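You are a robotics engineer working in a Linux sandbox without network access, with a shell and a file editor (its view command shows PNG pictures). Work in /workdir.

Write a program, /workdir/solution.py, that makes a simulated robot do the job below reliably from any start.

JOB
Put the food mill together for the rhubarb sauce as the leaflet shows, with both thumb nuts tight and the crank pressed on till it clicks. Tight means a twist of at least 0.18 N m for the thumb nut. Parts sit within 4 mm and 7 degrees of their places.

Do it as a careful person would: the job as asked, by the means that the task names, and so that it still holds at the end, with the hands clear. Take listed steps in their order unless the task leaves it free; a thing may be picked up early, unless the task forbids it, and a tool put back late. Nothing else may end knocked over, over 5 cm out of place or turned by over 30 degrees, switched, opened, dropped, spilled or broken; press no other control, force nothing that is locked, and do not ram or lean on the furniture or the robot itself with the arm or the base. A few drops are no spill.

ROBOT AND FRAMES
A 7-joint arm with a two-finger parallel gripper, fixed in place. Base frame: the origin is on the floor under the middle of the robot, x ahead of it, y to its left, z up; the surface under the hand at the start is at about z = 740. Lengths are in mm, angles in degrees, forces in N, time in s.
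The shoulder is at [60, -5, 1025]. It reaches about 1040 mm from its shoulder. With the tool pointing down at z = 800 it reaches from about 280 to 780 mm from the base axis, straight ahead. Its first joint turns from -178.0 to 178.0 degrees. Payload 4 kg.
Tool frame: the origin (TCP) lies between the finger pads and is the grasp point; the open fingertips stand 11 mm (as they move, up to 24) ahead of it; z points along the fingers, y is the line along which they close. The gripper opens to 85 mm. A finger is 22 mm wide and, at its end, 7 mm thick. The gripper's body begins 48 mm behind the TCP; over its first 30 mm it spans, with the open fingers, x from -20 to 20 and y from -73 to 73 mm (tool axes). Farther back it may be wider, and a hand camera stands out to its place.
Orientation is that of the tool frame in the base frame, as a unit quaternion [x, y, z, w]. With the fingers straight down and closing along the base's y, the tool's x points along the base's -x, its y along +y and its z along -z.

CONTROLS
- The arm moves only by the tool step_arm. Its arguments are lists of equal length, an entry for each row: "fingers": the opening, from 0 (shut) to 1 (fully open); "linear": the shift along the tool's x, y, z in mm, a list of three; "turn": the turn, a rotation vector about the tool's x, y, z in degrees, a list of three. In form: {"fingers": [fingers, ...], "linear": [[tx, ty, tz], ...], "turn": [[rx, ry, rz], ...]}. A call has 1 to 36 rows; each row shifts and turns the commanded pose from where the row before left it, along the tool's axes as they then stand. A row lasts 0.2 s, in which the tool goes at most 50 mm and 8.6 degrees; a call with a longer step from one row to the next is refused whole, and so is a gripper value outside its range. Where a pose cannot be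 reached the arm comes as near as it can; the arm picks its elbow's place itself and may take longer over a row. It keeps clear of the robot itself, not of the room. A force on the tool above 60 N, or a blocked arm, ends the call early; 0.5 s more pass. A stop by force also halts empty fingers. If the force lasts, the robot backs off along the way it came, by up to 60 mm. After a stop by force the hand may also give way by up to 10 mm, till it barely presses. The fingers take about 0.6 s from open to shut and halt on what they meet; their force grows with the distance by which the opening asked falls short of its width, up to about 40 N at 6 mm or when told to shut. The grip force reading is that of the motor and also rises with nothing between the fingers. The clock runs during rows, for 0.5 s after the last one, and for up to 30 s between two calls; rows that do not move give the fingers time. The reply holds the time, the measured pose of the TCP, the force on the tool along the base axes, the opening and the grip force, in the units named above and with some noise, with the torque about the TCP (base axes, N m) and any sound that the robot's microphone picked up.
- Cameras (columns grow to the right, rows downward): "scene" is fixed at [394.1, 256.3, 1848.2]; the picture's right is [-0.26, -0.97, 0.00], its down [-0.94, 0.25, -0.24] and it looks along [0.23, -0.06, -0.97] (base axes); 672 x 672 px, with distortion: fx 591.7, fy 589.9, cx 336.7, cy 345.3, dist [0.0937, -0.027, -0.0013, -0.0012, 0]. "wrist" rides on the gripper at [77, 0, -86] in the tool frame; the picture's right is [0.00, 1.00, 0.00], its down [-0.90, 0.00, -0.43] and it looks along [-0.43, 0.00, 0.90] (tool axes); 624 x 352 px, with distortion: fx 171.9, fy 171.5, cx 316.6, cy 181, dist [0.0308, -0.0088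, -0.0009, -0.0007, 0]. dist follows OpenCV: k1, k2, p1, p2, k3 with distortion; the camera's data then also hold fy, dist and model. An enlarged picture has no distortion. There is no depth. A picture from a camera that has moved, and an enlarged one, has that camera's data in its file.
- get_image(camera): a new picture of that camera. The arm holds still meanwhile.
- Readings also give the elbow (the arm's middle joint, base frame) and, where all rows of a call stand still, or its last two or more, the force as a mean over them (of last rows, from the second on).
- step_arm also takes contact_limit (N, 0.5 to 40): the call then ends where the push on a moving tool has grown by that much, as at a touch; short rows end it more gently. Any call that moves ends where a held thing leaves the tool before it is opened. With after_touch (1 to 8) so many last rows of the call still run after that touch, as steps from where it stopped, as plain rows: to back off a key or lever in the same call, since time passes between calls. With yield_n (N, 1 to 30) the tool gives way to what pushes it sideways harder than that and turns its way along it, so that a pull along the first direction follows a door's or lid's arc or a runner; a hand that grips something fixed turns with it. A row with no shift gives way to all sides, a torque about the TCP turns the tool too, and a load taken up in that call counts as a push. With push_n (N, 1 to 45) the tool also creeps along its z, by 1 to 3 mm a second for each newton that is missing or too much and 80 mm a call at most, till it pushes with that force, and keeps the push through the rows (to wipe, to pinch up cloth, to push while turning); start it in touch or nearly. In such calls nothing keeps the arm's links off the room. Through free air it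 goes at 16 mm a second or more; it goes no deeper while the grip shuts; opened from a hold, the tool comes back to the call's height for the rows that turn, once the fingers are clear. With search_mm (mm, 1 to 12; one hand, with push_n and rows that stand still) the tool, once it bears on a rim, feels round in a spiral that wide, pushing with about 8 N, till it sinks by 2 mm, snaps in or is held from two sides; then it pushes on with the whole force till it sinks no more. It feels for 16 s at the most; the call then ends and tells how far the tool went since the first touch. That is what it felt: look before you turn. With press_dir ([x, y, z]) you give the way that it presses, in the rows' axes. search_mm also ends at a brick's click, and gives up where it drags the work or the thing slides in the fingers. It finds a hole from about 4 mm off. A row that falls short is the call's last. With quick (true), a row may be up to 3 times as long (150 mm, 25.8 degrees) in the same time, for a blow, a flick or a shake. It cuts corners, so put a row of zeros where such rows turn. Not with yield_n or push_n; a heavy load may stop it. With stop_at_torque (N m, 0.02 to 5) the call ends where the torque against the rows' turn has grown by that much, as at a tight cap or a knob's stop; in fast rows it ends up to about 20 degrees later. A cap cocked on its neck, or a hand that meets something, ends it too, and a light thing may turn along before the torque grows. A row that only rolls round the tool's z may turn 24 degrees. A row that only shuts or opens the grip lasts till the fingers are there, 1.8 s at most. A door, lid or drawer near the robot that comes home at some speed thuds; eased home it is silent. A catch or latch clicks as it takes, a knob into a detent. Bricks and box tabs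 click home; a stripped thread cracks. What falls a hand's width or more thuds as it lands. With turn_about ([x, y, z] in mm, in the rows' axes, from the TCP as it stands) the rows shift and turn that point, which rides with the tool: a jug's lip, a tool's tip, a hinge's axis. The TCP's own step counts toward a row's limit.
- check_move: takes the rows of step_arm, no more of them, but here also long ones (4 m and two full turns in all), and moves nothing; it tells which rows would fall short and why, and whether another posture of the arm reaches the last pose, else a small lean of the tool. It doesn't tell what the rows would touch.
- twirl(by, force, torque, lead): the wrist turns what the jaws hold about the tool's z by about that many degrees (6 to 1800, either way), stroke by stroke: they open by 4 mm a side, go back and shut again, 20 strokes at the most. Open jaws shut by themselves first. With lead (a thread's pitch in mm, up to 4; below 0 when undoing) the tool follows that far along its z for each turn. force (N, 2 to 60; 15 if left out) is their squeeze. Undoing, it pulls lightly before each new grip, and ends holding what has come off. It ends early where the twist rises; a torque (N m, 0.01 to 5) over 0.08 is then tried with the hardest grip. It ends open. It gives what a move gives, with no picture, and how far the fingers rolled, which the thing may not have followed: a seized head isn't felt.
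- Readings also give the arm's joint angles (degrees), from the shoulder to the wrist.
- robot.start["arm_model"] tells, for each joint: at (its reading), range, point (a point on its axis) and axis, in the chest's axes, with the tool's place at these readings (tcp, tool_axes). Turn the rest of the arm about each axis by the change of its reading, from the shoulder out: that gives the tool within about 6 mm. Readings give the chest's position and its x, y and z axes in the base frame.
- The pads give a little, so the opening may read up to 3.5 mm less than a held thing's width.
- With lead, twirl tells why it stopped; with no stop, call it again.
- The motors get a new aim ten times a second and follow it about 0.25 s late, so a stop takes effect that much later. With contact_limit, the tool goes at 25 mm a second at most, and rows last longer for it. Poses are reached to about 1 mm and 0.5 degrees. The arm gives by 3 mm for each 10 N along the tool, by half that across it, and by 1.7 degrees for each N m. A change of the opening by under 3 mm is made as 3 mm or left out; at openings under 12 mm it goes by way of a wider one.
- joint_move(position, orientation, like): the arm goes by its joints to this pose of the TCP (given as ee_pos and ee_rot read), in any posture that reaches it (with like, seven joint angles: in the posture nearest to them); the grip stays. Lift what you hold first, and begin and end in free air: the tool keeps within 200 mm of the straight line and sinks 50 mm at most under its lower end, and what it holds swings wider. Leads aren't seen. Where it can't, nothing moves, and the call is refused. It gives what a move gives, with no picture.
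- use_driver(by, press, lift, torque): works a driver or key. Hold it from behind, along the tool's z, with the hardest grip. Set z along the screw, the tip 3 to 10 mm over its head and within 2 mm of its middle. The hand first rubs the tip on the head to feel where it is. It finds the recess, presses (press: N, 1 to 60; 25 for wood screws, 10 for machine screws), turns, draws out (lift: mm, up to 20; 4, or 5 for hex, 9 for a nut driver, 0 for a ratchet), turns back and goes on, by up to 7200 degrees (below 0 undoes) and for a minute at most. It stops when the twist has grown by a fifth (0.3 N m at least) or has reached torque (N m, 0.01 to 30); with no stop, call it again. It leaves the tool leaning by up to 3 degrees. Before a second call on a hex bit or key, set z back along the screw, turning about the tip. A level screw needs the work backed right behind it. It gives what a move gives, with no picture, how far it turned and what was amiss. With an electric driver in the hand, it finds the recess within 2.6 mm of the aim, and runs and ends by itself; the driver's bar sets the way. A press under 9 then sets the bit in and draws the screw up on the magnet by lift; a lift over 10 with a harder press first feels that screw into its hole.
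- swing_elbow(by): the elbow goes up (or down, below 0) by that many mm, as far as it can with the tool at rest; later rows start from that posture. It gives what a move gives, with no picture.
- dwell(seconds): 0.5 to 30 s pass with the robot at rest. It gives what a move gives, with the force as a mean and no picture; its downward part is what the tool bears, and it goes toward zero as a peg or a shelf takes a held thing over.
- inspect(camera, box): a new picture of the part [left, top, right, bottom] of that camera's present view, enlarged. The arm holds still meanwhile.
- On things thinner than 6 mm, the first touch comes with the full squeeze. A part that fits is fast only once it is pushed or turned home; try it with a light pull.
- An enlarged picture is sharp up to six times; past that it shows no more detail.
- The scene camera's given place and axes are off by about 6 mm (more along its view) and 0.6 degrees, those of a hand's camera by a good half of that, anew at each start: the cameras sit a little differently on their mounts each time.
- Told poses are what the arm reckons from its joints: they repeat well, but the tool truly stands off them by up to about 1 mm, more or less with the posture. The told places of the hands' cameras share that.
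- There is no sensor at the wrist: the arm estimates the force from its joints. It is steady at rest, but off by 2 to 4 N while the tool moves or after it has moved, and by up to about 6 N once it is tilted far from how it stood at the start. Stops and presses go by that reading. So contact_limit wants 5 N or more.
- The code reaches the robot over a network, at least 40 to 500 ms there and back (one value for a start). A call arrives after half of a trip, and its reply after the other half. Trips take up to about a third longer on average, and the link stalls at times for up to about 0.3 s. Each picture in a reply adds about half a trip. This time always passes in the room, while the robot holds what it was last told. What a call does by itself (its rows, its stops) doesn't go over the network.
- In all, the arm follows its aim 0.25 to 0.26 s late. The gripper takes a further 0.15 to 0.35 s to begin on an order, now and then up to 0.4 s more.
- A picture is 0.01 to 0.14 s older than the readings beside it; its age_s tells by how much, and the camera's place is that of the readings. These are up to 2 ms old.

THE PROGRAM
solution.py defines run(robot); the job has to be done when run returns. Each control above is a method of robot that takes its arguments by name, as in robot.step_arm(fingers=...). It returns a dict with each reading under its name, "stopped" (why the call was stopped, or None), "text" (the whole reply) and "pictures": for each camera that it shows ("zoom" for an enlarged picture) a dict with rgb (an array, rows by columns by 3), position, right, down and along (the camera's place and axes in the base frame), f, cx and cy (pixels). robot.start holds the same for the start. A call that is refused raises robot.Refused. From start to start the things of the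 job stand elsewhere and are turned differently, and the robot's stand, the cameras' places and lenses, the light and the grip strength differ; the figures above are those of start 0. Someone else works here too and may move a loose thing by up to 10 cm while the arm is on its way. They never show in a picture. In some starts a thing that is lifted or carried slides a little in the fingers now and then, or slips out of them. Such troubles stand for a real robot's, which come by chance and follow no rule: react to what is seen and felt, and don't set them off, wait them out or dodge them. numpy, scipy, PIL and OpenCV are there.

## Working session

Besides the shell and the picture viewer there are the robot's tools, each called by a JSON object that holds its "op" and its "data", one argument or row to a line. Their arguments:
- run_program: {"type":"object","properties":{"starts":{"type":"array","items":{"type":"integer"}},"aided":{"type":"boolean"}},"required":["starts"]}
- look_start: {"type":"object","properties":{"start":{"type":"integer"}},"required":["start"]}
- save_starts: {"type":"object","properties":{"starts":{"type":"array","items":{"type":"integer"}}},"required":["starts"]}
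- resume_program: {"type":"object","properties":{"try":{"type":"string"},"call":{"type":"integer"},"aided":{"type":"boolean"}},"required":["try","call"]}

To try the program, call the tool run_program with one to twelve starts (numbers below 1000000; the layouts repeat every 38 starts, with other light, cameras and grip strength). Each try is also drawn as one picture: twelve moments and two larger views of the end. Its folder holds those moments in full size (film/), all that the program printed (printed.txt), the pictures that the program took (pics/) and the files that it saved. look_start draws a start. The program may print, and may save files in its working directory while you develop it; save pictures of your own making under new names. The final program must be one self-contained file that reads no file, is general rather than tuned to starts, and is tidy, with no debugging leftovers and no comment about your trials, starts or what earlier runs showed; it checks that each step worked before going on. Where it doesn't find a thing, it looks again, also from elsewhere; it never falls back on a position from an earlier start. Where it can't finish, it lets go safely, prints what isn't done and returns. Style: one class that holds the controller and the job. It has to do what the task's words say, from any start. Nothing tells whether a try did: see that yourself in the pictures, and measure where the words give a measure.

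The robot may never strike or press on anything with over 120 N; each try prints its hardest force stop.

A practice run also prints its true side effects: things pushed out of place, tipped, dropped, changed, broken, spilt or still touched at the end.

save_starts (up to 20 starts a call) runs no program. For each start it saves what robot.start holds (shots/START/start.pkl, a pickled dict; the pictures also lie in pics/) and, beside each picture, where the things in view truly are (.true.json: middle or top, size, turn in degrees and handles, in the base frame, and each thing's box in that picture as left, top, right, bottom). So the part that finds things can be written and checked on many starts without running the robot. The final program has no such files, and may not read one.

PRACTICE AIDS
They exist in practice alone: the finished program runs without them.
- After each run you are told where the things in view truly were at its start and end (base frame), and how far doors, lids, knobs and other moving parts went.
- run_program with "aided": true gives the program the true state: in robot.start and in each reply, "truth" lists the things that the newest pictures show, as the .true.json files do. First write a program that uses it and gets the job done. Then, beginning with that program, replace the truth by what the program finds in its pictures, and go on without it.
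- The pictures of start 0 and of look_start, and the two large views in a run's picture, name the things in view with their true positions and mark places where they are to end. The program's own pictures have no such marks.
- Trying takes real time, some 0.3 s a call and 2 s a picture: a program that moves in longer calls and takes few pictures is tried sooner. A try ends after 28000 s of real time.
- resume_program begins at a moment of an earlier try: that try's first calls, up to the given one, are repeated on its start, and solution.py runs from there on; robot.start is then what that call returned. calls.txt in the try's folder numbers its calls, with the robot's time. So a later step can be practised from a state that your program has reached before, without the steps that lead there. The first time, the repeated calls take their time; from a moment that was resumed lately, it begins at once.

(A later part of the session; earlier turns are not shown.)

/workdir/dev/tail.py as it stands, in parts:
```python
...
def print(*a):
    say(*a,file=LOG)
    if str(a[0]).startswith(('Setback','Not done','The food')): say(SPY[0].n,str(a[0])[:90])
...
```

```bash
cd /workdir; head -12 runs/026_start81/log.txt | cut -c1-260; echo; head -14 runs/026_start85/log.txt | cut -c1-260; echo; for s in 79 56 88 89 90 91 92 93 94 95; do head -3 runs/026_start$s/log.txt | cut -c1-160; done
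```

```text
  #1 swing t3 p[450.8,223.9,988.7] F[0.1,0.5,0.9] w85.3 g0.0 q[7,30,-41,86,23,76,117]
  #2 swing t6 p[261.7,358.8,1009.1] F[-0.9,-0.3,0.2] w85.3 g0.1 q[46,21,-27,90,15,76,78]
  #3 swing t8 p[47.7,376.7,1033.8] F[0.1,-0.3,0.8] w85.3 g0.1 q[83,14,-16,94,8,76,39]
  #REFUSED joint_move it found no way there; nothing moved [124.   5.  -0.  99.   0.  76.   0.]
  #4 swing t20 p[-129.7,282.4,1059.6] F[-0.2,-0.1,1.1] w85.3 g0.1 q[62,28,-91,98,28,84,-33] cont=15
Setback: the arm did not get there
  #5 rise t21 p[-129.8,281.9,1092.5] F[-0.6,-0.7,-0.1] w85.3 g0.0 q[61,26,-93,93,26,89,-31]
  #REFUSED joint_move it found no way there; nothing moved [124.   5.  -0.  99.   0.  76.   0.]
  #6 swing t23 p[-130.0,282.3,1059.5] F[-0.6,-0.1,1.2] w85.3 g0.0 q[62,28,-91,98,28,84,-33] cont=15
Setback: the arm did not get there
  #7 rise t24 p[-130.1,282.4,1092.3] F[0.3,-0.4,1.1] w85.3 g0.0 q[61,27,-93,92,27,89,-32]
  #REFUSED joint_move it found no way there; nothing moved [ 93.  16. -47.  96.  13.  83. -16.]

  #1 swing t3 p[284.2,380.6,1062.9] F[-0.8,0.0,0.7] w85.2 g0.0 q[50,19,-14,81,6,81,104]
  #2 swing t6 p[109.5,405.6,1064.0] F[0.2,0.1,-0.7] w85.2 g0.0 q[75,14,-12,87,4,79,69]
  #REFUSED joint_move it found no way there; nothing moved [130.   5.   0.  99.   0.  76.   0.]
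  #3 swing t22 p[-152.4,263.0,1060.2] F[0.7,0.8,-0.9] w85.2 g0.1 q[68,32,-96,98,32,87,-36] cont=15 out of reach, approached as far as the arm can: row 16 (row 16: the ar
Setback: the arm did not get there
  #4 rise t24 p[-151.9,263.5,1092.3] F[0.4,0.7,-0.2] w85.2 g0.1 q[68,32,-99,92,32,93,-36]
  #REFUSED joint_move it found no way there; nothing moved [ 99.  18. -49.  96.  16.  85. -18.]
  #5 swing t28 p[-157.3,253.9,1026.9] F[1.9,-0.9,-0.5] w85.2 g0.1 q[85,39,-86,95,35,96,-41] cont=15
  #REFUSED joint_move it found no way there; nothing moved [108.  22. -43.  97.  18.  86. -20.]
  #6 swing t30 p[-149.8,243.2,1003.1] F[0.6,-0.6,-1.1] w85.2 g0.0 q[91,41,-82,96,36,98,-42] cont=15
  #REFUSED joint_move it found no way there; nothing moved [110.  23. -41.  97.  18.  87. -21.]
  #7 swing t32 p[-144.4,236.9,994.6] F[-0.3,-0.2,-0.3] w85.2 g0.1 q[93,42,-80,97,35,99,-44] cont=15
  #REFUSED joint_move it found no way there; nothing moved [130.   5.   0.  99.   0.  76.   0.]
  #8 swing t36 p[-152.1,262.7,1060.5] F[-0.5,-0.2,-0.6] w85.2 g0.1 q[69,35,-99,98,34,89,-39] cont=15

  #1 swing t3 p[487.2,-52.7,1084.3] F[-0.9,-0.9,-1.9] w85.2 g0.2 q[3,17,16,80,-5,84,-100]
  #2 swing t5 p[418.1,181.2,1077.9] F[0.5,-0.4,0.4] w85.2 g0.1 q[33,13,9,86,-3,82,-66]
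  #3 swing t8 p[240.8,322.9,1070.4] F[0.7,-0.5,1.2] w85.2 g0.1 q[62,9,2,93,-1,79,-34]
  #1 swing t3 p[444.5,12.5,1070.3] F[-0.4,1.5,-0.3] w85.2 g0.0 q[21,11,25,90,-6,80,-107]
  #2 swing t5 p[370.6,201.1,1064.9] F[-0.3,0.2,0.2] w85.2 g0.1 q[45,9,16,93,-3,79,-72]
  #3 swing t8 p[215.8,317.3,1063.1] F[0.6,1.3,0.4] w85.2 g0.0 q[65,7,2,96,-1,78,-36]
  #1 swing t7 p[30.6,338.7,1059.9] F[1.5,1.1,-0.7] w85.0 g0.1 q[90,5,-5,99,0,76,0]
@18 survey leaflet 0.85 [806 133] t1; board 0.90 [556 -65] t0; board 0.60 [558 482] t0; stand 0.87 [582 201] t0; pan 0.75 [620 572] t0; bowl 0.81 [423 560] t0; 
  #20 swing t30 p[191.6,374.5,1046.3] F[-0.2,-0.1,1.2] w85.0 g0.1 q[67,13,-4,92,0,76,34]
  #1 swing t3 p[436.1,78.3,1078.3] F[0.5,0.2,1.0] w85.1 g0.1 q[22,10,13,90,-3,81,-120]
  #2 swing t6 p[344.9,235.3,1072.0] F[1.1,0.9,-0.8] w85.1 g0.1 q[42,8,4,93,-1,79,-81]
  #3 swing t9 p[197.6,327.0,1066.7] F[0.5,-0.5,-1.2] w85.1 g0.1 q[63,7,-5,96,0,78,-41]
  #1 swing t3 p[444.0,240.1,1012.8] F[-0.2,-1.0,-0.3] w85.2 g0.1 q[9,29,-41,82,22,80,111]
  #2 swing t6 p[293.9,340.9,1025.6] F[-0.5,-0.5,-1.0] w85.2 g0.1 q[40,21,-28,88,15,79,74]
  #REFUSED joint_move it found no way there; nothing moved [103.   5.  -0.  99.   0.  76.   0.]
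  #1 swing t3 p[436.6,74.0,1080.4] F[0.0,0.3,-0.1] w85.2 g0.2 q[22,10,13,89,-3,82,-119]
  #2 swing t6 p[347.0,232.8,1073.6] F[0.5,-1.5,1.1] w85.2 g0.1 q[44,8,6,92,-2,80,-80]
  #3 swing t8 p[199.0,325.8,1067.2] F[0.9,-2.1,0.5] w85.2 g0.1 q[66,6,-1,96,0,78,-40]
  #1 swing t2 p[451.2,-75.3,1021.8] F[0.8,-1.4,1.3] w85.2 g0.1 q[-11,14,0,95,0,71,-100]
  #2 swing t5 p[405.6,157.1,1035.0] F[0.5,0.1,-0.5] w85.2 g0.0 q[23,11,-1,96,0,73,-67]
  #3 swing t7 p[242.1,311.2,1048.2] F[1.8,-0.5,-1.4] w85.2 g0.2 q[58,8,-2,97,0,75,-33]
  #1 swing t4 p[240.0,330.9,1045.8] F[1.3,0.8,-0.9] w85.0 g0.2 q[47,12,-20,94,6,76,70]
  #2 swing t9 p[29.9,338.8,1060.6] F[0.1,-0.4,-1.3] w85.0 g0.1 q[89,5,-7,99,1,76,-1]
@18 survey leaflet 0.91 [756  89] t1; board 0.88 [552 -92] t0; board 0.72 [523 491] t0; stand 0.85 [518 212] t1; pan 0.81 [589 608] t1; bowl 0.83 [413 558] t0; 
  #1 swing t2 p[398.8,61.2,1164.2] F[1.0,-0.4,-1.1] w85.2 g0.0 q[110,-32,59,92,32,93,110]
  #2 swing t5 p[297.1,196.5,1189.7] F[1.6,-1.0,-1.8] w85.2 g0.0 q[102,-19,37,94,21,87,74]
  #3 swing t10 p[30.7,339.1,1060.1] F[0.9,1.0,-1.0] w85.2 g0.0 q[95,5,0,99,0,76,0]
  #1 swing t7 p[29.9,338.6,1060.1] F[-0.1,0.0,-0.4] w85.2 g0.0 q[92,5,-4,99,1,76,-1]
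@15 survey leaflet 0.68 [864 129] t1; board 0.83 [604 -72] t0; board 0.59 [592 447] t0; stand 0.83 [577 188] t0; pan 0.70 [722 539] t0; bowl 0.86 [504 502] t0; 
  #17 swing t31 p[195.1,387.0,1050.6] F[-2.5,0.4,0.4] w85.2 g0.0 q[68,14,-3,89,1,77,34]
```

```bash
cd /workdir && cat dev/seg.sh; W=210 dev/seg.sh 026_start92 835 1075 | head -170
```

```text
#!/bin/bash
# seg.sh run_start a b [filter-out]
awk -v a=$2 -v b=$3 '{ if (match($0,/[#@~][0-9]+/)) {n=substr($0,RSTART+1,RLENGTH-1)+0} if (n>=a&&n<=b) print}' /workdir/runs/$1/log.txt | grep -v "${4:-XXXX}" | sed -e 's/thumb //g' -e 's/  */ /g' | cut -c1-${W:-190}
 #835 swing t1359 p[639.2,69.6,1046.4] F[2.0,-0.7,-0.8] w36.9 g0.1 q[7,40,2,49,-1,91,7]
 #839 swing t1363 p[588.8,139.0,1046.0] F[1.2,-0.5,-2.4] w36.9 g0.1 q[14,34,-1,60,1,86,43]
@842 measure bridge share 0.85 at [667.2 143.6 884.7] tilt 0.0 yaw -20.9 moved [1. 0.6] err [ 1.2 -1.4 -1.3] ttilt 0 tyaw 159
@842 measure paddle share 0.92 at [667.2 143.3 876.4] tilt 0.0 yaw -11.3 moved [1.2 7.3] err [ 1.2 -0.7 -0.6] ttilt 0 tyaw 169
 #843 swing t1367 p[632.4,-237.3,874.6] F[2.4,0.2,-1.1] w36.9 g0.0 q[-22,50,1,60,-1,70,52]
 #846 swing t1371 p[560.4,-145.3,853.5] F[2.3,-0.5,0.9] w36.9 g0.0 q[-16,32,0,104,0,28,45]
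@848 measure crank share 0.80 at [ 649.3 -173.5 759.1] tilt 81.5 yaw -2.6 moved [2.4 2. ] err [ 0.3 -1.5 -0.9] ttilt 81 tyaw -2
 #849 set_fingers t1376 p[560.4,-145.6,853.4] F[2.3,-0.6,0.9] w33.5 g0.2 q[-16,32,0,104,0,29,45]
 #850 swing t1382 p[673.5,-201.1,817.1] F[1.8,0.6,0.9] w33.5 g0.0 q[-27,70,1,32,-19,91,-64]
 #853 reach_for t1386 p[672.1,-183.4,776.4] F[1.3,-0.4,2.8] w33.5 g0.0 q[-25,70,0,39,-19,84,-63] cont=9
 #854 set_fingers t1388 p[672.1,-183.5,776.5] F[1.8,0.0,2.8] w21.7 g38.1 q[-25,70,0,39,-19,84,-63]
@854 pre crank share 0.80 at [ 649.1 -172.7 759.1] tilt 81.5 yaw -2.6 moved [0.8 0. ] err [ 0.1 -0.7 -0.9] ttilt 81 tyaw -2
 #855 rise t1389 p[672.3,-183.3,808.5] F[0.2,-0.7,-0.4] w21.7 g37.8 q[-25,68,0,38,-19,87,-64]
@856 hold crank share 0.80 at [ 649.5 -172.1 790.3] tilt 82.4 yaw -2.7 moved [0.9 0.9] err [ 0.5 -0.1 -0.7] ttilt 81 tyaw -2
 in hand vs plan [ 0.37 -0.04 1.28 0.13 -0.83 0.33] pitch 60 bite 7 lean 22
 #857 swing t1391 p[671.9,-183.3,840.7] F[2.2,0.6,0.6] w21.7 g37.4 q[-25,66,1,36,-19,90,-66]
 #858 swing t1394 p[587.6,-189.9,816.3] F[4.3,-1.8,-1.4] w21.7 g37.5 q[-8,70,18,37,-2,100,-92]
 #859 swing t1395 p[587.3,-189.5,816.6] F[3.1,-0.6,-1.3] w21.7 g38.3 q[-12,69,3,37,11,101,-97]
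 #860 swing t1398 p[579.0,-201.4,890.0] F[5.2,-0.7,-2.1] w0.0 g30.2 q[6,72,20,40,30,106,-124] stopped in row 13: the held thing left the tool; the commanded pose is
Setback: stopped in row 13: the held thing left the tool; the commanded pose is now the measured one
 #861 rise t1400 p[578.6,-201.4,922.8] F[6.7,0.0,-3.1] w0.0 g30.6 q[6,70,21,40,30,108,-122]
 #862 swing t1401 p[570.2,-201.5,999.7] F[5.6,-0.2,-1.9] w0.0 g30.4 q[8,64,25,39,30,112,-115]
 #864 swing t1404 p[570.1,26.7,1016.2] F[3.2,-2.3,-1.2] w0.0 g30.6 q[30,49,19,54,22,103,-86]
 #865 swing t1406 p[456.1,235.8,1030.1] F[0.9,-1.2,-0.7] w0.0 g30.0 q[51,34,12,69,16,94,-58]
 #866 swing t1409 p[251.7,352.6,1047.7] F[2.9,-0.3,-0.7] w0.0 g29.8 q[70,19,2,84,9,85,-30]
 #867 swing t1411 p[29.5,338.5,1060.3] F[3.7,-2.6,0.3] w0.0 g30.6 q[88,5,-7,99,1,76,-1]
 ~869 truth new mill crank [666.0, -65.0, 760.0] -133.0 81
@884 survey stand 0.86 [666 143] t0; leaflet 0.93 [851 156] t1; board 0.96 [ 601 -122] t0; board 0.79 [611 419] t0; crank 1.17 [667 -67] t80;
== begin 11 crank call 884 rt 1597 cpu 90
 #885 swing t1421 p[330.0,358.9,1065.3] F[0.8,-0.8,1.3] w0.0 g30.5 q[50,19,-4,80,0,81,-22]
 #886 swing t1424 p[594.5,112.0,1045.8] F[1.8,-1.6,-0.1] w0.0 g30.1 q[12,33,2,60,-1,86,-43]
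 #890 swing t1428 p[608.5,196.1,1046.1] F[1.3,-0.8,0.3] w0.0 g31.2 q[19,40,-1,49,1,92,-6]
@893 measure bridge share 0.75 at [666.4 143.7 884.7] tilt 0.0 yaw 159.2 moved [0.8 0.1] err [ 0.4 -1.3 -1.3] ttilt 0 tyaw 159
@893 measure paddle share 0.94 at [666.8 143.2 876.4] tilt 0.0 yaw -11.3 moved [0.4 0.1] err [ 0.8 -0.8 -0.6] ttilt 0 tyaw 169
 #894 swing t1433 p[617.0,-108.5,873.7] F[2.3,-0.4,1.2] w0.0 g30.9 q[-11,43,0,74,0,62,5]
 #897 swing t1437 p[574.7,-54.1,853.2] F[1.0,-0.9,0.6] w0.0 g30.6 q[-7,32,-1,105,1,28,44]
@899 measure crank share 0.86 at [666.7 -66.2 759.3] tilt 79.8 yaw -133.3 moved [3.1 1.7] err [ 0.7 -1.2 -0.7] ttilt 81 tyaw -133
 #900 set_fingers t1442 p[574.0,-54.8,853.3] F[0.4,0.5,1.3] w34.7 g0.0 q[-7,32,-1,105,1,28,44]
 #901 swing t1445 p[545.5,-97.5,825.8] F[3.6,-0.4,2.0] w34.7 g0.1 q[3,36,-1,111,52,31,36]
 #902 swing t1448 p[612.8,-50.5,839.5] F[-0.6,-1.6,0.7] w34.7 g0.0 q[13,40,0,117,101,34,28]
 #903 swing t1450 p[613.2,-50.9,806.7] F[1.9,0.1,2.2] w34.7 g0.0 q[12,45,0,117,108,36,20]
 #906 reach_for t1453 p[637.4,-70.7,774.9] F[0.5,-0.2,1.9] w34.7 g0.1 q[9,50,0,113,114,35,17] cont=9
 #907 set_fingers t1455 p[637.5,-70.8,775.1] F[2.2,-0.8,0.9] w21.7 g37.4 q[9,50,0,113,114,35,17]
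@907 pre crank share 0.81 at [666.5 -65.8 759.3] tilt 79.8 yaw -133.3 moved [0.5 0. ] err [ 0.5 -0.8 -0.7] ttilt 81 tyaw -133
 #908 rise t1456 p[637.7,-70.9,807.4] F[1.1,-0.4,-0.6] w21.7 g38.0 q[10,45,1,113,108,33,24]
@909 hold crank share 0.77 at [666.4 -66. 791.8] tilt 80.5 yaw -132.6 moved [0.3 1.2] err [ 0.4 -1. -0.2] ttilt 81 tyaw -133
 in hand vs plan [-0.26 0.08 -0.38 -0.37 3.21 -0.01] pitch 35 bite 5 lean 45
 #910 swing t1460 p[637.5,-70.9,939.9] F[0.9,-0.4,-1.5] w21.7 g38.0 q[8,29,-2,108,76,34,62]
 #911 swing t1461 p[637.8,-71.0,939.8] F[1.2,-0.3,-1.0] w21.7 g37.7 q[8,29,-2,108,76,34,62]
 #912 swing t1462 p[658.2,-38.1,951.4] F[1.2,-2.4,1.3] w0.0 g30.1 q[13,31,-1,104,72,38,49] heard: thud stopped in row 5: the held thing left the tool; the commanded pose is 
Setback: stopped in row 5: the held thing left the tool; the commanded pose is now the measured one
 #913 rise t1463 p[657.9,-38.2,983.0] F[0.5,-1.5,-1.0] w0.0 g30.9 q[11,28,-3,102,68,40,56]
 #914 swing t1466 p[436.2,279.2,1018.3] F[2.2,-0.2,2.5] w0.0 g30.7 q[52,16,-3,100,34,59,28]
 #915 swing t1468 p[241.1,354.4,1032.7] F[1.7,-2.0,0.4] w0.0 g30.6 q[72,10,-3,100,18,68,14]
 #916 swing t1469 p[30.0,337.8,1060.3] F[2.5,-0.2,1.6] w0.0 g30.8 q[92,5,-4,99,1,76,-1]
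 ~918 truth new mill crank [510.0, -41.0, 759.0] -17.0 162
@933 survey stand 0.86 [666 143] t0; leaflet 0.93 [851 156] t1; board 0.91 [ 601 -122] t0; board 0.79 [611 419] t0; crank 0.97 [508 -40] t170;
== begin 11 crank call 933 rt 1657 cpu 99
 #934 swing t1478 p[328.8,359.4,1065.4] F[1.2,0.2,0.7] w0.0 g30.1 q[52,19,-2,80,0,81,-22]
 #935 swing t1481 p[594.5,111.8,1045.5] F[0.9,-0.9,1.6] w0.0 g30.6 q[12,34,0,60,0,87,-43]
 #939 swing t1485 p[607.6,196.1,1046.3] F[2.4,0.4,1.1] w0.0 g30.0 q[20,40,0,49,0,91,-6]
@942 measure bridge share 0.77 at [667.3 143.2 884.7] tilt 0.0 yaw -20.9 moved [1. 0.] err [ 1.3 -1.8 -1.3] ttilt 0 tyaw 159
@942 measure paddle share 0.94 at [666.8 143.2 876.4] tilt 0.0 yaw -11.3 moved [0.9 0. ] err [ 0.8 -0.8 -0.6] ttilt 0 tyaw 169
 #943 swing t1489 p[577.6,35.4,954.9] F[2.9,-1.7,0.3] w0.0 g30.9 q[4,33,0,79,0,69,1]
 #944 swing t1491 p[458.9,-83.2,875.8] F[2.8,-1.5,0.9] w0.0 g30.5 q[-12,26,1,109,-1,46,7]
 #947 swing t1495 p[443.6,-32.6,875.7] F[1.5,-1.8,-0.1] w0.0 g30.1 q[-5,23,0,113,0,44,45]
@949 measure crank share 0.83 at [510. -42.4 759. ] tilt 162.2 yaw -17.1 moved [2.8 8.9] err [ 0. -1.4 0. ] ttilt 162 tyaw -17
 #950 set_fingers t1527 p[443.8,-32.8,875.5] F[1.5,-1.7,-0.2] w34.7 g0.2 q[-5,23,0,113,0,44,45]
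 #951 swing t1531 p[548.1,-66.6,818.0] F[2.0,0.3,0.4] w34.7 g0.1 q[-14,49,1,78,-11,69,-17]
 #954 reach_for t1535 p[539.4,-56.7,774.8] F[3.6,0.2,1.9] w34.7 g0.0 q[-13,52,0,82,-12,62,-16] cont=9
 #955 set_fingers t1536 p[539.6,-56.6,775.0] F[4.0,0.1,2.7] w21.7 g37.7 q[-13,52,0,82,-12,62,-16]
@955 pre crank share 0.88 at [510.4 -42.9 759. ] tilt 162.2 yaw -17.1 moved [0.7 0. ] err [ 0.4 -1.9 0. ] ttilt 162 tyaw -17
 #956 rise t1538 p[540.2,-56.8,807.4] F[2.1,1.0,0.1] w21.7 g37.5 q[-13,49,1,81,-11,66,-17]
@957 hold crank share 0.86 at [511. -43. 790.9] tilt 162.2 yaw -17.1 moved [0.6 0.1] err [ 1. -2. -0.1] ttilt 162 tyaw -17
 in hand vs plan [-0.07 -0.06 0.09 0.24 -0.05 0.19] pitch 145 bite 5 lean 18
 #958 swing t1541 p[527.4,-53.2,809.1] F[1.3,-0.1,1.0] w21.7 g37.6 q[-24,52,9,89,-45,71,-65]
 #959 swing t1542 p[527.6,-52.8,809.1] F[2.4,-0.7,0.8] w21.7 g37.2 q[-29,52,1,89,-40,68,-69]
 #960 swing t1546 p[565.3,-126.8,839.9] F[0.0,-0.5,1.3] w21.7 g37.6 q[-41,55,7,98,-71,73,-121]
 #961 swing t1547 p[565.4,-126.5,840.2] F[-1.6,-1.6,3.5] w21.7 g37.9 q[-45,55,1,98,-68,69,-122]
 #962 swing t1548 p[565.3,-126.8,816.8] F[-2.5,-0.3,5.0] w21.7 g38.1 q[-45,58,1,97,-69,68,-120]
@964 hold crank share 0.83 at [ 600.6 -121.6 810.2] tilt 112.1 yaw -177.6 moved [0. 0.2] err [-1.4 -0.6 -0.8] ttilt 112 tyaw -177
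 in hand vs plan [-0.07 -0.06 0.03 0.24 0.1 0.17] pitch 145 bite 5 lean 61
 #965 set_down t1551 p[565.6,-126.0,786.5] F[-1.8,-1.3,2.9] w21.7 g37.7 q[-45,61,0,96,-70,67,-117] cont=7
 #966 set_down t1552 p[564.9,-126.6,781.3] F[-1.2,-0.4,4.2] w21.7 g37.9 q[-45,62,0,96,-70,67,-116] cont=7
 #967 set_fingers t1554 p[565.1,-126.5,781.1] F[-2.0,0.1,5.7] w33.5 g0.1 q[-45,62,0,96,-70,67,-116]
 #968 rise t1556 p[565.3,-109.5,837.2] F[-2.8,0.1,4.9] w33.5 g0.0 q[-43,54,0,100,-70,67,-120]
 #969 swing t1558 p[518.2,-45.0,833.2] F[1.5,-0.6,2.2] w33.5 g0.0 q[-25,45,2,94,-36,63,-107]
 #970 swing t1561 p[564.4,-67.1,892.7] F[1.5,-0.3,0.7] w33.5 g0.1 q[-6,35,2,87,-2,58,-94]
 ~972 truth new mill crank [610.0, -109.0, 759.0] 160.0 162
 #973 swing t1565 p[615.9,-58.4,892.1] F[2.5,-2.4,0.5] w33.5 g0.0 q[-6,41,1,75,0,64,-51]
@975 measure crank share 0.79 at [ 610.1 -110.2 758.3] tilt 162.5 yaw 159.3 moved [22.3 71.6] err [ 0.1 -1.2 -0.7] ttilt 162 tyaw 160
 #976 set_fingers t1597 p[615.8,-58.5,892.2] F[2.4,-2.3,0.5] w33.5 g0.0 q[-6,41,1,75,0,64,-51]
 #977 swing t1600 p[588.6,-77.3,819.6] F[3.3,1.0,-1.4] w33.5 g0.0 q[7,45,2,90,31,50,-83]
 #980 reach_for t1603 p[589.5,-96.1,778.2] F[2.7,0.1,-0.1] w33.5 g0.0 q[6,49,4,91,32,45,-84] cont=9
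 #981 set_fingers t1605 p[589.4,-96.0,778.3] F[2.8,0.3,0.1] w21.7 g37.5 q[6,49,4,91,32,45,-84]
@981 pre crank share 0.78 at [ 610.4 -110. 758.3] tilt 162.5 yaw 159.3 moved [0.4 0. ] err [ 0.4 -1. -0.7] ttilt 162 tyaw 160
 #982 rise t1606 p[589.5,-96.5,810.5] F[4.0,0.9,-1.5] w21.7 g37.5 q[5,46,3,90,31,48,-82]
@983 hold crank share 0.77 at [ 610.3 -111.8 788.3] tilt 163.6 yaw 159.9 moved [2.7 1.7] err [ 0.3 -1.8 -2.7] ttilt 162 tyaw 161
 in hand vs plan [ 0.4 0.03 3.02 -0.01 1.8 -0.47] pitch -145 bite 3 lean 25
 #984 swing t1608 p[588.8,-96.4,890.2] F[4.6,0.3,-1.0] w21.7 g38.5 q[4,39,0,86,29,58,-76]
 #985 swing t1609 p[588.9,-96.7,889.7] F[3.7,0.2,-0.6] w21.7 g38.3 q[4,39,0,86,29,58,-76]
 #986 swing t1613 p[502.2,-74.8,834.4] F[1.3,-1.2,0.9] w21.7 g37.7 q[-30,44,-19,90,0,61,-39]
 #987 swing t1614 p[501.8,-74.5,833.9] F[1.7,-0.5,-0.1] w21.7 g37.9 q[-18,42,0,90,-14,62,-27]
 #988 swing t1618 p[571.7,-111.8,889.7] F[-2.2,1.8,2.3] w21.7 g37.1 q[-52,47,-20,94,-44,57,13]
 #989 swing t1620 p[571.3,-112.0,890.0] F[-0.9,1.3,3.3] w21.7 g37.7 q[-40,45,-1,94,-56,66,21]
 #990 swing t1621 p[571.0,-134.5,821.1] F[-1.9,-0.8,3.4] w21.7 g37.9 q[-42,53,-1,92,-57,63,28]
 #991 swing t1622 p[571.0,-134.1,821.6] F[-2.0,-1.1,3.3] w21.7 g37.9 q[-42,53,-1,92,-57,63,28]
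@993 hold crank share 0.56 at [ 600.8 -121.8 809.3] tilt 112.7 yaw -178.8 moved [0.7 1.6] err [ 0.8 1.2 -2.7] ttilt 107 tyaw -175
 in hand vs plan [ 0.49 0.03 3.93 -0.01 3.4 -0.13] pitch -145 bite 3 lean 50
 #994 set_down t1625 p[570.9,-134.6,792.5] F[-0.2,0.4,3.4] w21.7 g38.1 q[-42,57,-2,90,-56,63,30] cont=7
 #995 set_down t1627 p[571.6,-135.0,786.9] F[-0.2,0.7,3.0] w21.7 g37.6 q[-42,58,-2,90,-56,63,30] cont=7
 #996 set_fingers t1628 p[571.6,-135.0,787.0] F[-0.3,0.6,3.3] w33.2 g0.0 q[-42,58,-2,90,-56,63,30]
 #997 rise t1630 p[571.1,-122.3,835.4] F[-1.4,-1.0,1.2] w33.2 g0.1 q[-41,52,-2,92,-56,64,26]
 #998 swing t1632 p[532.5,-113.8,839.9] F[0.1,-0.6,0.6] w33.2 g0.1 q[-30,44,-1,89,-28,61,15]
 #999 swing t1634 p[546.9,-157.7,893.1] F[0.8,0.2,1.2] w33.2 g0.0 q[-18,35,0,86,0,58,6]
 ~1001 truth new mill crank [606.0, -133.0, 760.0] 171.0 81
 #1002 swing t1638 p[510.6,-100.1,871.5] F[1.0,-0.5,2.1] w33.2 g0.0 q[-14,25,-2,114,2,27,43]
@1004 measure crank share 0.79 at [ 606. -133.7 758.8] tilt 80.9 yaw 170.9 moved [20.4 33.3] err [ 0. -0.7 -1.2] ttilt 81 tyaw 171
 #1005 set_fingers t1644 p[510.6,-100.1,871.5] F[1.0,-0.6,2.0] w33.2 g0.1 q[-14,25,-2,114,2,27,43]
 #1006 swing t1647 p[587.1,-83.9,808.0] F[3.3,0.6,-0.3] w33.2 g0.1 q[13,54,0,84,44,64,39]
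 #1009 reach_for t1651 p[584.9,-113.1,774.7] F[5.1,1.4,-1.2] w33.2 g0.1 q[10,57,2,86,47,59,37] cont=9
 #1010 set_fingers t1652 p[584.7,-113.2,774.6] F[4.7,1.3,-0.4] w21.7 g37.5 q[11,57,2,86,47,59,37]
@1010 pre crank share 0.81 at [ 605.7 -134. 758.8] tilt 80.9 yaw 170.9 moved [0.5 0. ] err [-0.3 -1. -1.2] ttilt 81 tyaw 171
 #1011 rise t1654 p[584.7,-113.6,806.7] F[4.5,1.7,-1.3] w21.7 g37.9 q[10,53,1,86,46,61,40]
@1012 hold crank share 0.78 at [ 605.2 -134.9 790.4] tilt 81.5 yaw 171.0 moved [0.6 0.6] err [ 0.2 -1.9 -1.6] ttilt 81 tyaw 172
 in hand vs plan [-0.56 0.01 0.83 -0.1 -0.56 -0.18] pitch 40 bite 5 lean 41
 #1013 swing t1657 p[585.2,-113.6,989.9] F[2.5,0.4,-1.8] w21.7 g37.9 q[9,38,-1,77,41,80,56]
 #1014 swing t1658 p[585.2,-113.4,989.8] F[2.3,-0.5,-2.5] w21.7 g38.1 q[9,38,-1,77,41,80,56]
 #1015 swing t1661 p[632.9,17.0,984.6] F[3.0,0.0,-0.7] w0.0 g27.8 q[24,44,4,66,37,83,18] heard: thud stopped in row 10: the held thing left the tool; the commanded pose is
Setback: stopped in row 10: the held thing left the tool; the commanded pose is now the measured one
 #1016 rise t1662 p[632.6,17.1,1016.9] F[4.7,0.0,-0.9] w0.0 g27.9 q[24,43,4,63,37,87,22]
 #1017 swing t1664 p[536.0,199.4,1028.9] F[1.8,-0.4,0.1] w0.0 g28.4 q[41,33,3,72,28,84,16]
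 #1018 swing t1666 p[382.2,322.6,1039.9] F[2.6,-1.4,-0.4] w0.0 g28.3 q[58,24,1,81,19,82,10]
 #1019 swing t1668 p[30.2,337.8,1060.0] F[3.2,0.1,1.3] w0.0 g28.0 q[91,5,-5,99,1,76,0]
 ~1021 truth new mill crank [691.0, 80.0, 785.0] -68.0 127
@1036 survey stand 0.86 [667 143] t0; leaflet 0.93 [851 156] t1; board 0.95 [ 600 -122] t0; board 0.79 [611 419] t0; crank 0.50 [716 79] t160;
== begin 11 crank call 1036 rt 1881 cpu 179
 #1037 swing t1678 p[328.6,359.6,1065.0] F[1.6,1.1,0.3] w0.0 g28.4 q[51,19,-3,79,0,81,-22]
 #1038 swing t1680 p[594.6,111.1,1045.8] F[1.5,2.0,0.9] w0.0 g27.8 q[12,33,1,60,-1,86,-43]
 #1042 swing t1684 p[608.7,195.6,1046.1] F[-0.6,-1.3,0.9] w0.0 g28.2 q[20,40,0,49,0,92,-6]
@1045 measure bridge share 0.75 at [666.7 143.3 884.7] tilt 0.0 yaw -21.2 moved [0.6 0.3] err [ 0.7 -1.7 -1.3] ttilt 0 tyaw 159
@1045 measure paddle share 0.94 at [666.3 143.1 876.4] tilt 0.0 yaw -11.7 moved [0.1 0.1] err [ 1.3 -0.9 -0.6] ttilt 0 tyaw 169
 #1046 swing t1690 p[677.2,26.5,940.2] F[0.9,0.8,0.4] w0.0 g28.8 q[3,47,2,54,-1,79,5]
 #1047 swing t1692 p[677.0,25.8,874.4] F[3.1,1.7,2.2] w0.0 g28.0 q[2,50,0,60,0,70,5]
 #1050 swing t1696 p[625.0,20.1,940.1] F[0.6,-0.5,2.3] w0.0 g28.6 q[0,24,-1,106,-8,21,13]
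 #1051 swing t1701 p[624.3,20.5,836.4] F[-1.0,2.4,3.0] w0.0 g28.6 q[23,38,34,113,-86,23,85]
@1053 measure crank share 0.40 at [715.5 86.3 754.5] tilt 95.0 yaw 147.9 moved [ 6.6 120.5] err [ 24.5 6.3 -30.5] ttilt 127 tyaw -68
 #1054 swing t1712 p[624.1,20.1,889.9] F[-0.3,1.1,0.6] w0.0 g28.2 q[26,32,37,111,-66,25,66]
 #1055 swing t1716 p[624.3,19.9,1000.7] F[0.8,0.9,1.7] w0.0 g28.0 q[0,19,0,100,-6,32,12]
 #1057 swing t1719 p[521.3,223.2,1010.2] F[-0.3,-1.0,1.8] w0.0 g28.2 q[23,15,-1,100,-4,43,8]
 #1058 swing t1721 p[358.0,346.8,1022.2] F[2.4,-0.6,2.4] w0.0 g28.3 q[48,12,0,100,-3,54,6]
 #1059 swing t1722 p[180.7,380.7,1039.6] F[2.0,-0.1,1.8] w0.0 g27.9 q[72,8,0,100,-2,65,3]
 #1060 swing t1724 p[30.1,338.4,1060.0] F[2.2,-0.7,1.6] w0.0 g27.9 q[89,5,-6,99,1,76,0]
```

View /workdir/runs/026_start92/film.png

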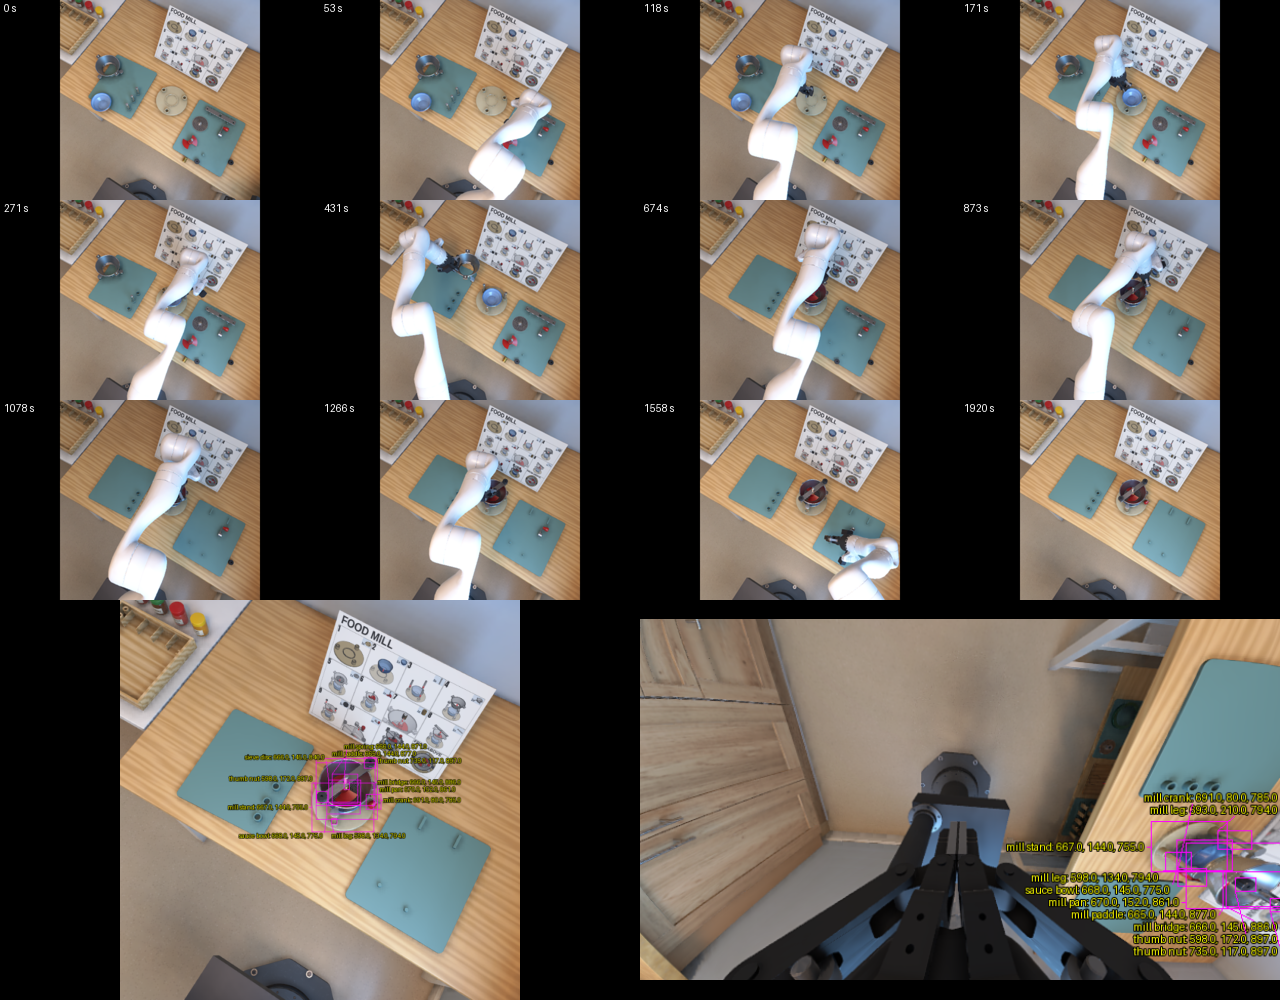

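```bash
cd /workdir && ls runs/026_start92/v | sed -n '/^10[45]/p'; cat dev/slips.py; grep -c "thing left" runs/02*/log.txt | grep -v ':0'; cat dev/lib.py
```

```text
1045_measure.pkl
1045_measure_bridge0.jpg
1045_measure_bridge1.jpg
1045_measure_paddle0.jpg
1045_measure_paddle1.jpg
1053_measure.pkl
1053_measure_crank0.jpg
1053_measure_crank1.jpg
import re,glob,sys,collections
tab=collections.defaultdict(lambda:[0,0])
for f in sorted(sum([glob.glob(f'runs/{r}_start*/log.txt') for r in sys.argv[1:]],[])):
    cur=None; ev=[]
    for l in open(f):
        if ' pre ' in l and l.startswith('@'):
            cur=dict(kind=re.search(r'pre (.*) share',l)[1],tilt=float(re.search(r' tilt (\S+)',l)[1]),n=l.split()[0],g='?',lost=''); ev.append(cur)
        elif 'in hand vs plan' in l and cur and cur['g']=='?': cur['g']=re.search(r'pitch .*',l)[0]
        elif l.startswith('Setback') and cur and not cur['lost'] and ('left the tool' in l or 'not in the fingers' in l or 'did not sit in' in l): cur['lost']=l[9:45].strip()
    for e in ev:
        if e['lost']: print(f[5:16],e)
        m=re.match(r'pitch (\S+) bite (\S+)',e['g']); k=(e['kind'],e['tilt']>40,m and abs(int(m[1]))>20,m and m[2]); tab[k][0]+=1; tab[k][1]+=bool(e['lost'])
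for k in sorted(tab,key=str): print(k,tab[k])
runs/020_start45/log.txt:8
runs/020_start54/log.txt:6
runs/020_start55/log.txt:4
runs/020_start56/log.txt:6
runs/024_start56/log.txt:2
runs/025_start83/log.txt:2
runs/025_start84/log.txt:4
runs/026_start56/log.txt:6
runs/026_start91/log.txt:4
runs/026_start92/log.txt:7
runs/026_start93/log.txt:3
runs/026_start94/log.txt:4
import glob,pickle,json,sys,time
for _f in sorted(glob.glob('/workdir/src/*.py')): exec(compile(open(_f).read(),_f,'exec'))
np.set_printoptions(suppress=True,precision=2,linewidth=200)
def tile(ims,cols,out,labels=None):
    h=max(i.shape[0] for i in ims);w=max(i.shape[1] for i in ims)
    o=np.zeros((h*((len(ims)+cols-1)//cols),w*cols,3),np.uint8)
    for k,i in enumerate(ims):
        i=np.ascontiguousarray(i[:,:,::-1])
        if labels: cv2.putText(i,str(labels[k]),(3,15),0,.5,(0,0,0),3);cv2.putText(i,str(labels[k]),(3,15),0,.5,(0,255,255),1)
        o[h*(k//cols):h*(k//cols)+i.shape[0],w*(k%cols):w*(k%cols)+i.shape[1]]=i
    cv2.imwrite(out,o)
def mkview(pic,cam,mounts=None):
    T=pose(pic['position']); T[:3,:3]=np.c_[pic['right'],pic['down'],pic['along']]
    T=frame(T[:3,3],T[:3,1],T[:3,2])
    if mounts: T=T@mounts[cam]
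    return Record(rgb=pic['rgb'],T=T,f=pic['f'],centre=np.array([pic['cx'],pic['cy']]),fields={},others=[],camera=cam,doubt=.3 if cam=='wrist' else 2)
def overlay(v,shape,T,sc=1,crop=None,others=None):
    im=cv2.resize(v.rgb,None,fx=sc,fy=sc,interpolation=cv2.INTER_CUBIC)
    _,px,_=outline_in(v,shape,T,v.others if others is None else others); px=(px+.5)*sc-.5
    for u in np.round(px).astype(int):
        if 0<=u[0]<im.shape[1]-1 and 0<=u[1]<im.shape[0]-1:
            im[u[1],u[0]]=(0,255,0)
            if sc>1.2: cv2.circle(im,(int(u[0]),int(u[1])),1,(0,255,0),-1)
    if crop and len(px):
        lo=np.maximum(px.min(0)-crop,0).astype(int);hi=np.maximum((px.max(0)+crop).astype(int),lo+5); im=im[lo[1]:hi[1],lo[0]:hi[0]]
    return im
KINDS={k.name:k for k in (STAND,BOWL,LEG,PAN,DISC,PADDLE,SPRING,BRIDGE,NUT,CRANK,PARTS_BOARD,PAN_BOARD,LEAFLET)}
def loadm(f):
    s=FoodMill.__new__(FoodMill); d=pickle.load(open('/workdir/runs/'+f,'rb')); vars(s).update(d)
    for t in s.things: t.kind=KINDS[t.kind]
    s.held=s.things[d['held'][0]] if d['held'] else None
    return s
def survey_data(f):
    d=pickle.load(open(f,'rb')); tiles=[mkview(p|dict(rgb=cv2.imdecode(p['rgb'],1)),'scene') for p in d['tiles']]
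    names={t['name'] for t in d['truth']}
    return tiles,d['truth']+[t for t in d['start']['truth'] if t['name'] not in names]
def unpack(v):
    return Record(**vars(v)|dict(rgb=cv2.imdecode(v.rgb,1),fields={}))
def loadfit(f):
    name,T0,T,tool,views,truth=pickle.load(open(f,'rb'))
    return KINDS[name],T0,T,tool,[unpack(v) for v in views],truth
```

```bash
cd /workdir && python dev/slips.py 020 024 025 026 | cut -c1-170; python - <<'E'
import re,glob
for f in sorted(glob.glob('/workdir/runs/02[056]_start*/log.txt')):
    out=[];k=None
    for l in open(f):
        m=re.match(r'@(\d+) hold (.*) share (\S+) .* moved \[ *(\S+) +(\S+) *\]',l)
        if m and float(m[4])>1.8: out.append(f"{m[1]}:{m[2].split()[-1]} {m[4]}/{m[5]}({m[3]})")
        if l.startswith('Setback') and ('left the tool' in l or 'not in the fing' in l): out.append('DROP')
    print(f[14:25],*out)
E
```

```text
020_start45 {'kind': 'leg', 'tilt': 0.0, 'n': '@138', 'g': 'pitch 0 bite 12 lean 0', 'lost': 'stopped in row 5: the held thing lef'}
020_start45 {'kind': 'pan', 'tilt': 0.0, 'n': '@346', 'g': '?', 'lost': 'stopped in row 4: the held thing lef'}
020_start45 {'kind': 'sieve disc', 'tilt': 0.0, 'n': '@428', 'g': '?', 'lost': 'stopped in row 4: the held thing lef'}
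020_start45 {'kind': 'crank', 'tilt': 98.3, 'n': '@1006', 'g': 'pitch 95 bite 7 lean 3', 'lost': 'stopped in row 3: the held thing lef'}
020_start50 {'kind': 'spring', 'tilt': 0.0, 'n': '@383', 'g': 'pitch 0 bite 8 lean 0', 'lost': 'the spring is not in the fingers'}
020_start54 {'kind': 'pan', 'tilt': 0.0, 'n': '@248', 'g': '?', 'lost': 'stopped in row 4: the held thing lef'}
020_start54 {'kind': 'paddle', 'tilt': 0.0, 'n': '@371', 'g': 'pitch 0 bite 12 lean 0', 'lost': 'stopped in row 5: the held thing lef'}
020_start55 {'kind': 'leg', 'tilt': 0.0, 'n': '@216', 'g': 'pitch 0 bite 12 lean 0', 'lost': 'the held thing left the tool; the co'}
020_start55 {'kind': 'spring', 'tilt': 0.0, 'n': '@454', 'g': 'pitch 0 bite 8 lean 0', 'lost': 'stopped in row 15: the held thing le'}
020_start56 {'kind': 'spring', 'tilt': 0.0, 'n': '@374', 'g': 'pitch 0 bite 8 lean 0', 'lost': 'stopped in row 3: the held thing lef'}
020_start56 {'kind': 'crank', 'tilt': 80.0, 'n': '@821', 'g': '?', 'lost': 'stopped in row 4: the held thing lef'}
020_start56 {'kind': 'crank', 'tilt': 80.0, 'n': '@869', 'g': 'pitch 45 bite 3 lean 35', 'lost': 'stopped in row 23: the held thing le'}
024_start56 {'kind': 'crank', 'tilt': 83.3, 'n': '@1030', 'g': 'pitch 45 bite 5 lean 39', 'lost': 'stopped in row 11: the held thing le'}
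025_start83 {'kind': 'spring', 'tilt': 0.0, 'n': '@380', 'g': 'pitch 0 bite 8 lean 0', 'lost': 'stopped in row 14: the held thing le'}
025_start84 {'kind': 'pan', 'tilt': 0.0, 'n': '@291', 'g': 'pitch 0 bite 14 lean 24', 'lost': 'stopped in row 5: the held thing lef'}
025_start84 {'kind': 'crank', 'tilt': 80.5, 'n': '@862', 'g': 'pitch 65 bite 7 lean 16', 'lost': 'stopped in row 4: the held thing lef'}
025_start85 {'kind': 'pan', 'tilt': 0.0, 'n': '@267', 'g': 'pitch 0 bite 14 lean 24', 'lost': 'the pan did not sit in the fingers a'}
025_start85 {'kind': 'spring', 'tilt': 0.0, 'n': '@515', 'g': 'pitch 0 bite 8 lean 0', 'lost': 'the spring did not sit in the finger'}
026_start56 {'kind': 'leg', 'tilt': 0.0, 'n': '@209', 'g': '?', 'lost': 'stopped in row 4: the held thing lef'}
026_start56 {'kind': 'leg', 'tilt': 0.0, 'n': '@250', 'g': 'pitch 0 bite 12 lean 0', 'lost': 'stopped in row 9: the held thing lef'}
026_start56 {'kind': 'crank', 'tilt': 80.8, 'n': '@885', 'g': 'pitch 45 bite 5 lean 36', 'lost': 'stopped in row 4: the held thing lef'}
026_start89 {'kind': 'spring', 'tilt': 0.0, 'n': '@382', 'g': 'pitch 0 bite 8 lean 0', 'lost': 'the spring is not in the fingers'}
026_start91 {'kind': 'pan', 'tilt': 0.0, 'n': '@257', 'g': 'pitch 0 bite 14 lean 24', 'lost': 'stopped in row 4: the held thing lef'}
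026_start91 {'kind': 'sieve disc', 'tilt': 0.0, 'n': '@343', 'g': 'pitch 0 bite 9 lean 0', 'lost': 'stopped in row 6: the held thing lef'}
026_start92 {'kind': 'crank', 'tilt': 81.5, 'n': '@854', 'g': 'pitch 60 bite 7 lean 22', 'lost': 'stopped in row 13: the held thing le'}
026_start92 {'kind': 'crank', 'tilt': 79.8, 'n': '@907', 'g': 'pitch 35 bite 5 lean 45', 'lost': 'stopped in row 5: the held thing lef'}
026_start92 {'kind': 'crank', 'tilt': 80.9, 'n': '@1010', 'g': 'pitch 40 bite 5 lean 41', 'lost': 'stopped in row 10: the held thing le'}
026_start93 {'kind': 'bridge', 'tilt': 3.5, 'n': '@417', 'g': 'pitch 0 bite 1.8 lean 4', 'lost': 'stopped in row 5: the held thing lef'}
026_start94 {'kind': 'leg', 'tilt': 0.0, 'n': '@131', 'g': 'pitch 0 bite 12 lean 0', 'lost': 'stopped in row 6: the held thing lef'}
026_start94 {'kind': 'crank', 'tilt': 2.3, 'n': '@852', 'g': '?', 'lost': 'stopped in row 4: the held thing lef'}
026_start95 {'kind': 'thumb nut', 'tilt': 0.0, 'n': '@645', 'g': 'pitch 0 bite 6 lean 0', 'lost': 'the thumb nut is not in the fingers'}
('bowl', False, False, '11') [34, 0]
('bridge', False, False, '1.8') [23, 1]
('bridge', False, False, '7') [12, 0]
('crank', False, False, '4') [1, 0]
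('crank', False, False, '7') [32, 0]
('crank', False, False, '9') [1, 0]
('crank', False, None, None) [1, 1]
('crank', True, False, '9') [1, 0]
('crank', True, None, None) [1, 1]
('crank', True, True, '3') [9, 1]
('crank', True, True, '5') [14, 4]
('crank', True, True, '7') [20, 3]
('crank', True, True, '9') [2, 0]
('leg', False, False, '12') [107, 4]
('leg', False, None, None) [1, 1]
('leg', True, True, '-1') [2, 0]
('paddle', False, False, '12') [33, 1]
('paddle', False, True, '12') [2, 0]
('pan', False, False, '14') [37, 3]
('pan', False, None, None) [2, 2]
('sieve disc', False, False, '9') [35, 1]
('sieve disc', False, None, None) [1, 1]
('spring', False, False, '5') [3, 0]
('spring', False, False, '8') [37, 6]
('spring', True, True, '0') [4, 0]
('spring', True, True, '3') [2, 0]
('thumb nut', False, False, '2') [4, 0]
('thumb nut', False, False, '4') [3, 0]
('thumb nut', False, False, '6') [57, 1]
('thumb nut', False, True, '4') [1, 0]
('thumb nut', False, True, '6') [1, 0]
('thumb nut', True, True, '1') [3, 0]
('thumb nut', True, True, '2') [2, 0]
('thumb nut', True, True, '3') [5, 0]
('thumb nut', True, True, '4') [1, 0]
('thumb nut', True, True, '5') [2, 0]
('thumb nut', True, True, '6') [2, 0]
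020_start38 98:bowl 2./1.(0.84) 440:bridge 4.7/5.3(0.71) 843:crank 3.6/8.6(0.76)
020_start44 96:bowl 2.9/1.3(0.87)
020_start45 100:bowl 2.5/1.2(0.93) 140:leg 3.8/7.7(0.47) DROP DROP DROP 555:spring 2.2/0.(0.66) 561:spring 2./0.(0.60) 602:bridge 2.6/0.4(0.84) DROP 1088:crank 2.9/2.1(0.81)
020_start49 95:bowl 2.6/1.2(0.85) 257:pan 3./1.8(0.72) 378:spring 2.7/0.(0.61)
020_start50 94:bowl 3.2/1.3(0.86) 260:pan 2.8/0.8(0.64) DROP 816:crank 2./4.8(0.77)
020_start51 97:bowl 4.2/1.5(0.82) 794:crank 2.9/4.7(0.76)
020_start52 94:bowl 3.1/1.9(0.88) 255:pan 3./1.5(0.69)
020_start53 94:bowl 3.2/1.2(0.84) 255:pan 4.3/1.1(0.69)
020_start54 98:bowl 3.2/1.(0.84) DROP DROP DROP
020_start55 97:bowl 2.2/1.4(0.81) 139:leg 12.1/0.4(0.82) DROP 289:leg 10.2/9.3(0.71) 296:leg 3.1/4.7(0.81) 328:pan 3.2/1.4(0.65) DROP
020_start56 91:bowl 3.6/1.3(0.77) 100:bowl 2./1.2(0.88) DROP 677:nut 1.9/0.(0.84) DROP 871:crank 1.9/1.1(0.75) DROP
020_start57 99:bowl 3.7/0.9(0.91)
025_start76 99:bowl 2.8/1.1(0.87) 266:pan 3.3/0.8(0.71) 390:spring 2.7/0.(0.75) 442:bridge 3.9/0.9(0.81) 863:crank 2.3/0.8(0.70)
025_start77 95:bowl 2.9/1.3(0.81) 248:pan 2.7/1.5(0.65) 809:crank 2.8/2.2(0.83)
025_start78 92:bowl 4./1.7(0.95) 251:pan 1.9/1.6(0.72) 379:spring 1.9/0.(0.58)
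025_start79 94:bowl 2.9/1.5(0.85) 258:pan 2.8/2.2(0.66)
025_start80 90:bowl 3.3/1.3(0.89) 788:crank 2.3/3.3(0.76) 796:crank 2.8/4.8(0.74)
025_start81 92:bowl 2.7/1.(0.85) 215:leg 3./0.2(0.79) 246:pan 4.5/1.3(0.58) 764:nut 4.8/0.(0.88)
025_start82 95:bowl 3.2/1.1(0.83) 106:bowl 2./1.1(0.95) 266:pan 3./0.9(0.60) 769:crank 2./4.8(0.78) 799:crank 3.7/1.3(0.68)
025_start83 99:bowl 2.1/1.1(0.86) 308:disc 4.6/0.1(0.83) DROP 714:nut 2.9/0.(0.88) 893:crank 2./3.2(0.88) 912:crank 2.1/2.4(0.74)
025_start84 138:bowl 2.5/1.7(0.88) DROP 724:nut 3.7/0.(0.86) DROP 917:crank 2.2/3.3(0.74) 946:crank 2.8/6.1(0.76)
025_start85 117:bowl 3.1/1.9(0.88) 269:pan 16.5/1.8(0.34) 275:pan 18.3/8.2(0.24) 526:spring 7.8/0.(0.44) 533:spring 9./0.(0.44)
025_start86 95:bowl 3.6/1.4(0.82) 173:leg 1.9/0.4(0.81) 506:nut 3.2/0.(0.88) 522:nut 4./0.(0.86) 859:crank 2.1/4.4(0.83) 893:crank 4.1/3.2(0.75)
025_start87 97:bowl 2.6/1.3(0.88)
026_start56 91:bowl 2.9/1.3(0.82) DROP DROP DROP
026_start79 94:bowl 2.2/1.1(0.85)
026_start81
026_start85
026_start88 95:bowl 3./1.5(0.86) 258:pan 3.3/1.6(0.70) 499:nut 3./0.(0.81) 658:nut 3.7/0.(0.69) 819:crank 3.7/6.2(0.79)
026_start89 97:bowl 3.2/1.7(0.92) 106:bowl 2.5/0.6(0.92) 175:leg 15.4/1.(0.75) DROP 717:nut 3.3/0.(0.80) 787:nut 2.1/0.1(0.76) 856:nut 3.5/0.(0.88)
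026_start90 93:bowl 2.5/1.(0.81) 250:pan 3.4/2.5(0.69) 423:spring 2.3/0.(0.60) 432:spring 2.3/0.(0.72)
026_start91 97:bowl 2.8/1.1(0.84) DROP 305:pan 2.2/1.5(0.63) DROP 439:paddle 3.9/0.4(0.89) 663:nut 1.9/0.(0.82) 827:nut 2./0.(0.47) 988:crank 1.9/0.7(0.73)
026_start92 100:bowl 3.5/1.5(0.88) 215:leg 4.5/8.5(0.44) 394:paddle 2.4/0.6(0.85) 429:spring 3./0.1(0.64) 735:nut 2.8/0.(0.89) DROP DROP 983:crank 2.7/1.7(0.77) DROP
026_start93 94:bowl 3./1.3(0.83) DROP 693:nut 4.9/0.(0.74) 815:crank 2.5/7.8(0.22)
026_start94 93:bowl 3.2/1.5(0.84) DROP 294:pan 2.5/1.7(0.61) 303:pan 2.3/1.7(0.64) 686:nut 3.3/0.(0.82) 821:crank 2.1/2.9(0.70) DROP 897:crank 2.4/5.6(0.72)
026_start95 89:bowl 2.7/0.9(0.89) DROP 877:crank 3.3/5.8(0.23) 905:crank 2.1/3.9(0.81) 925:crank 1.9/5.5(0.79)
```

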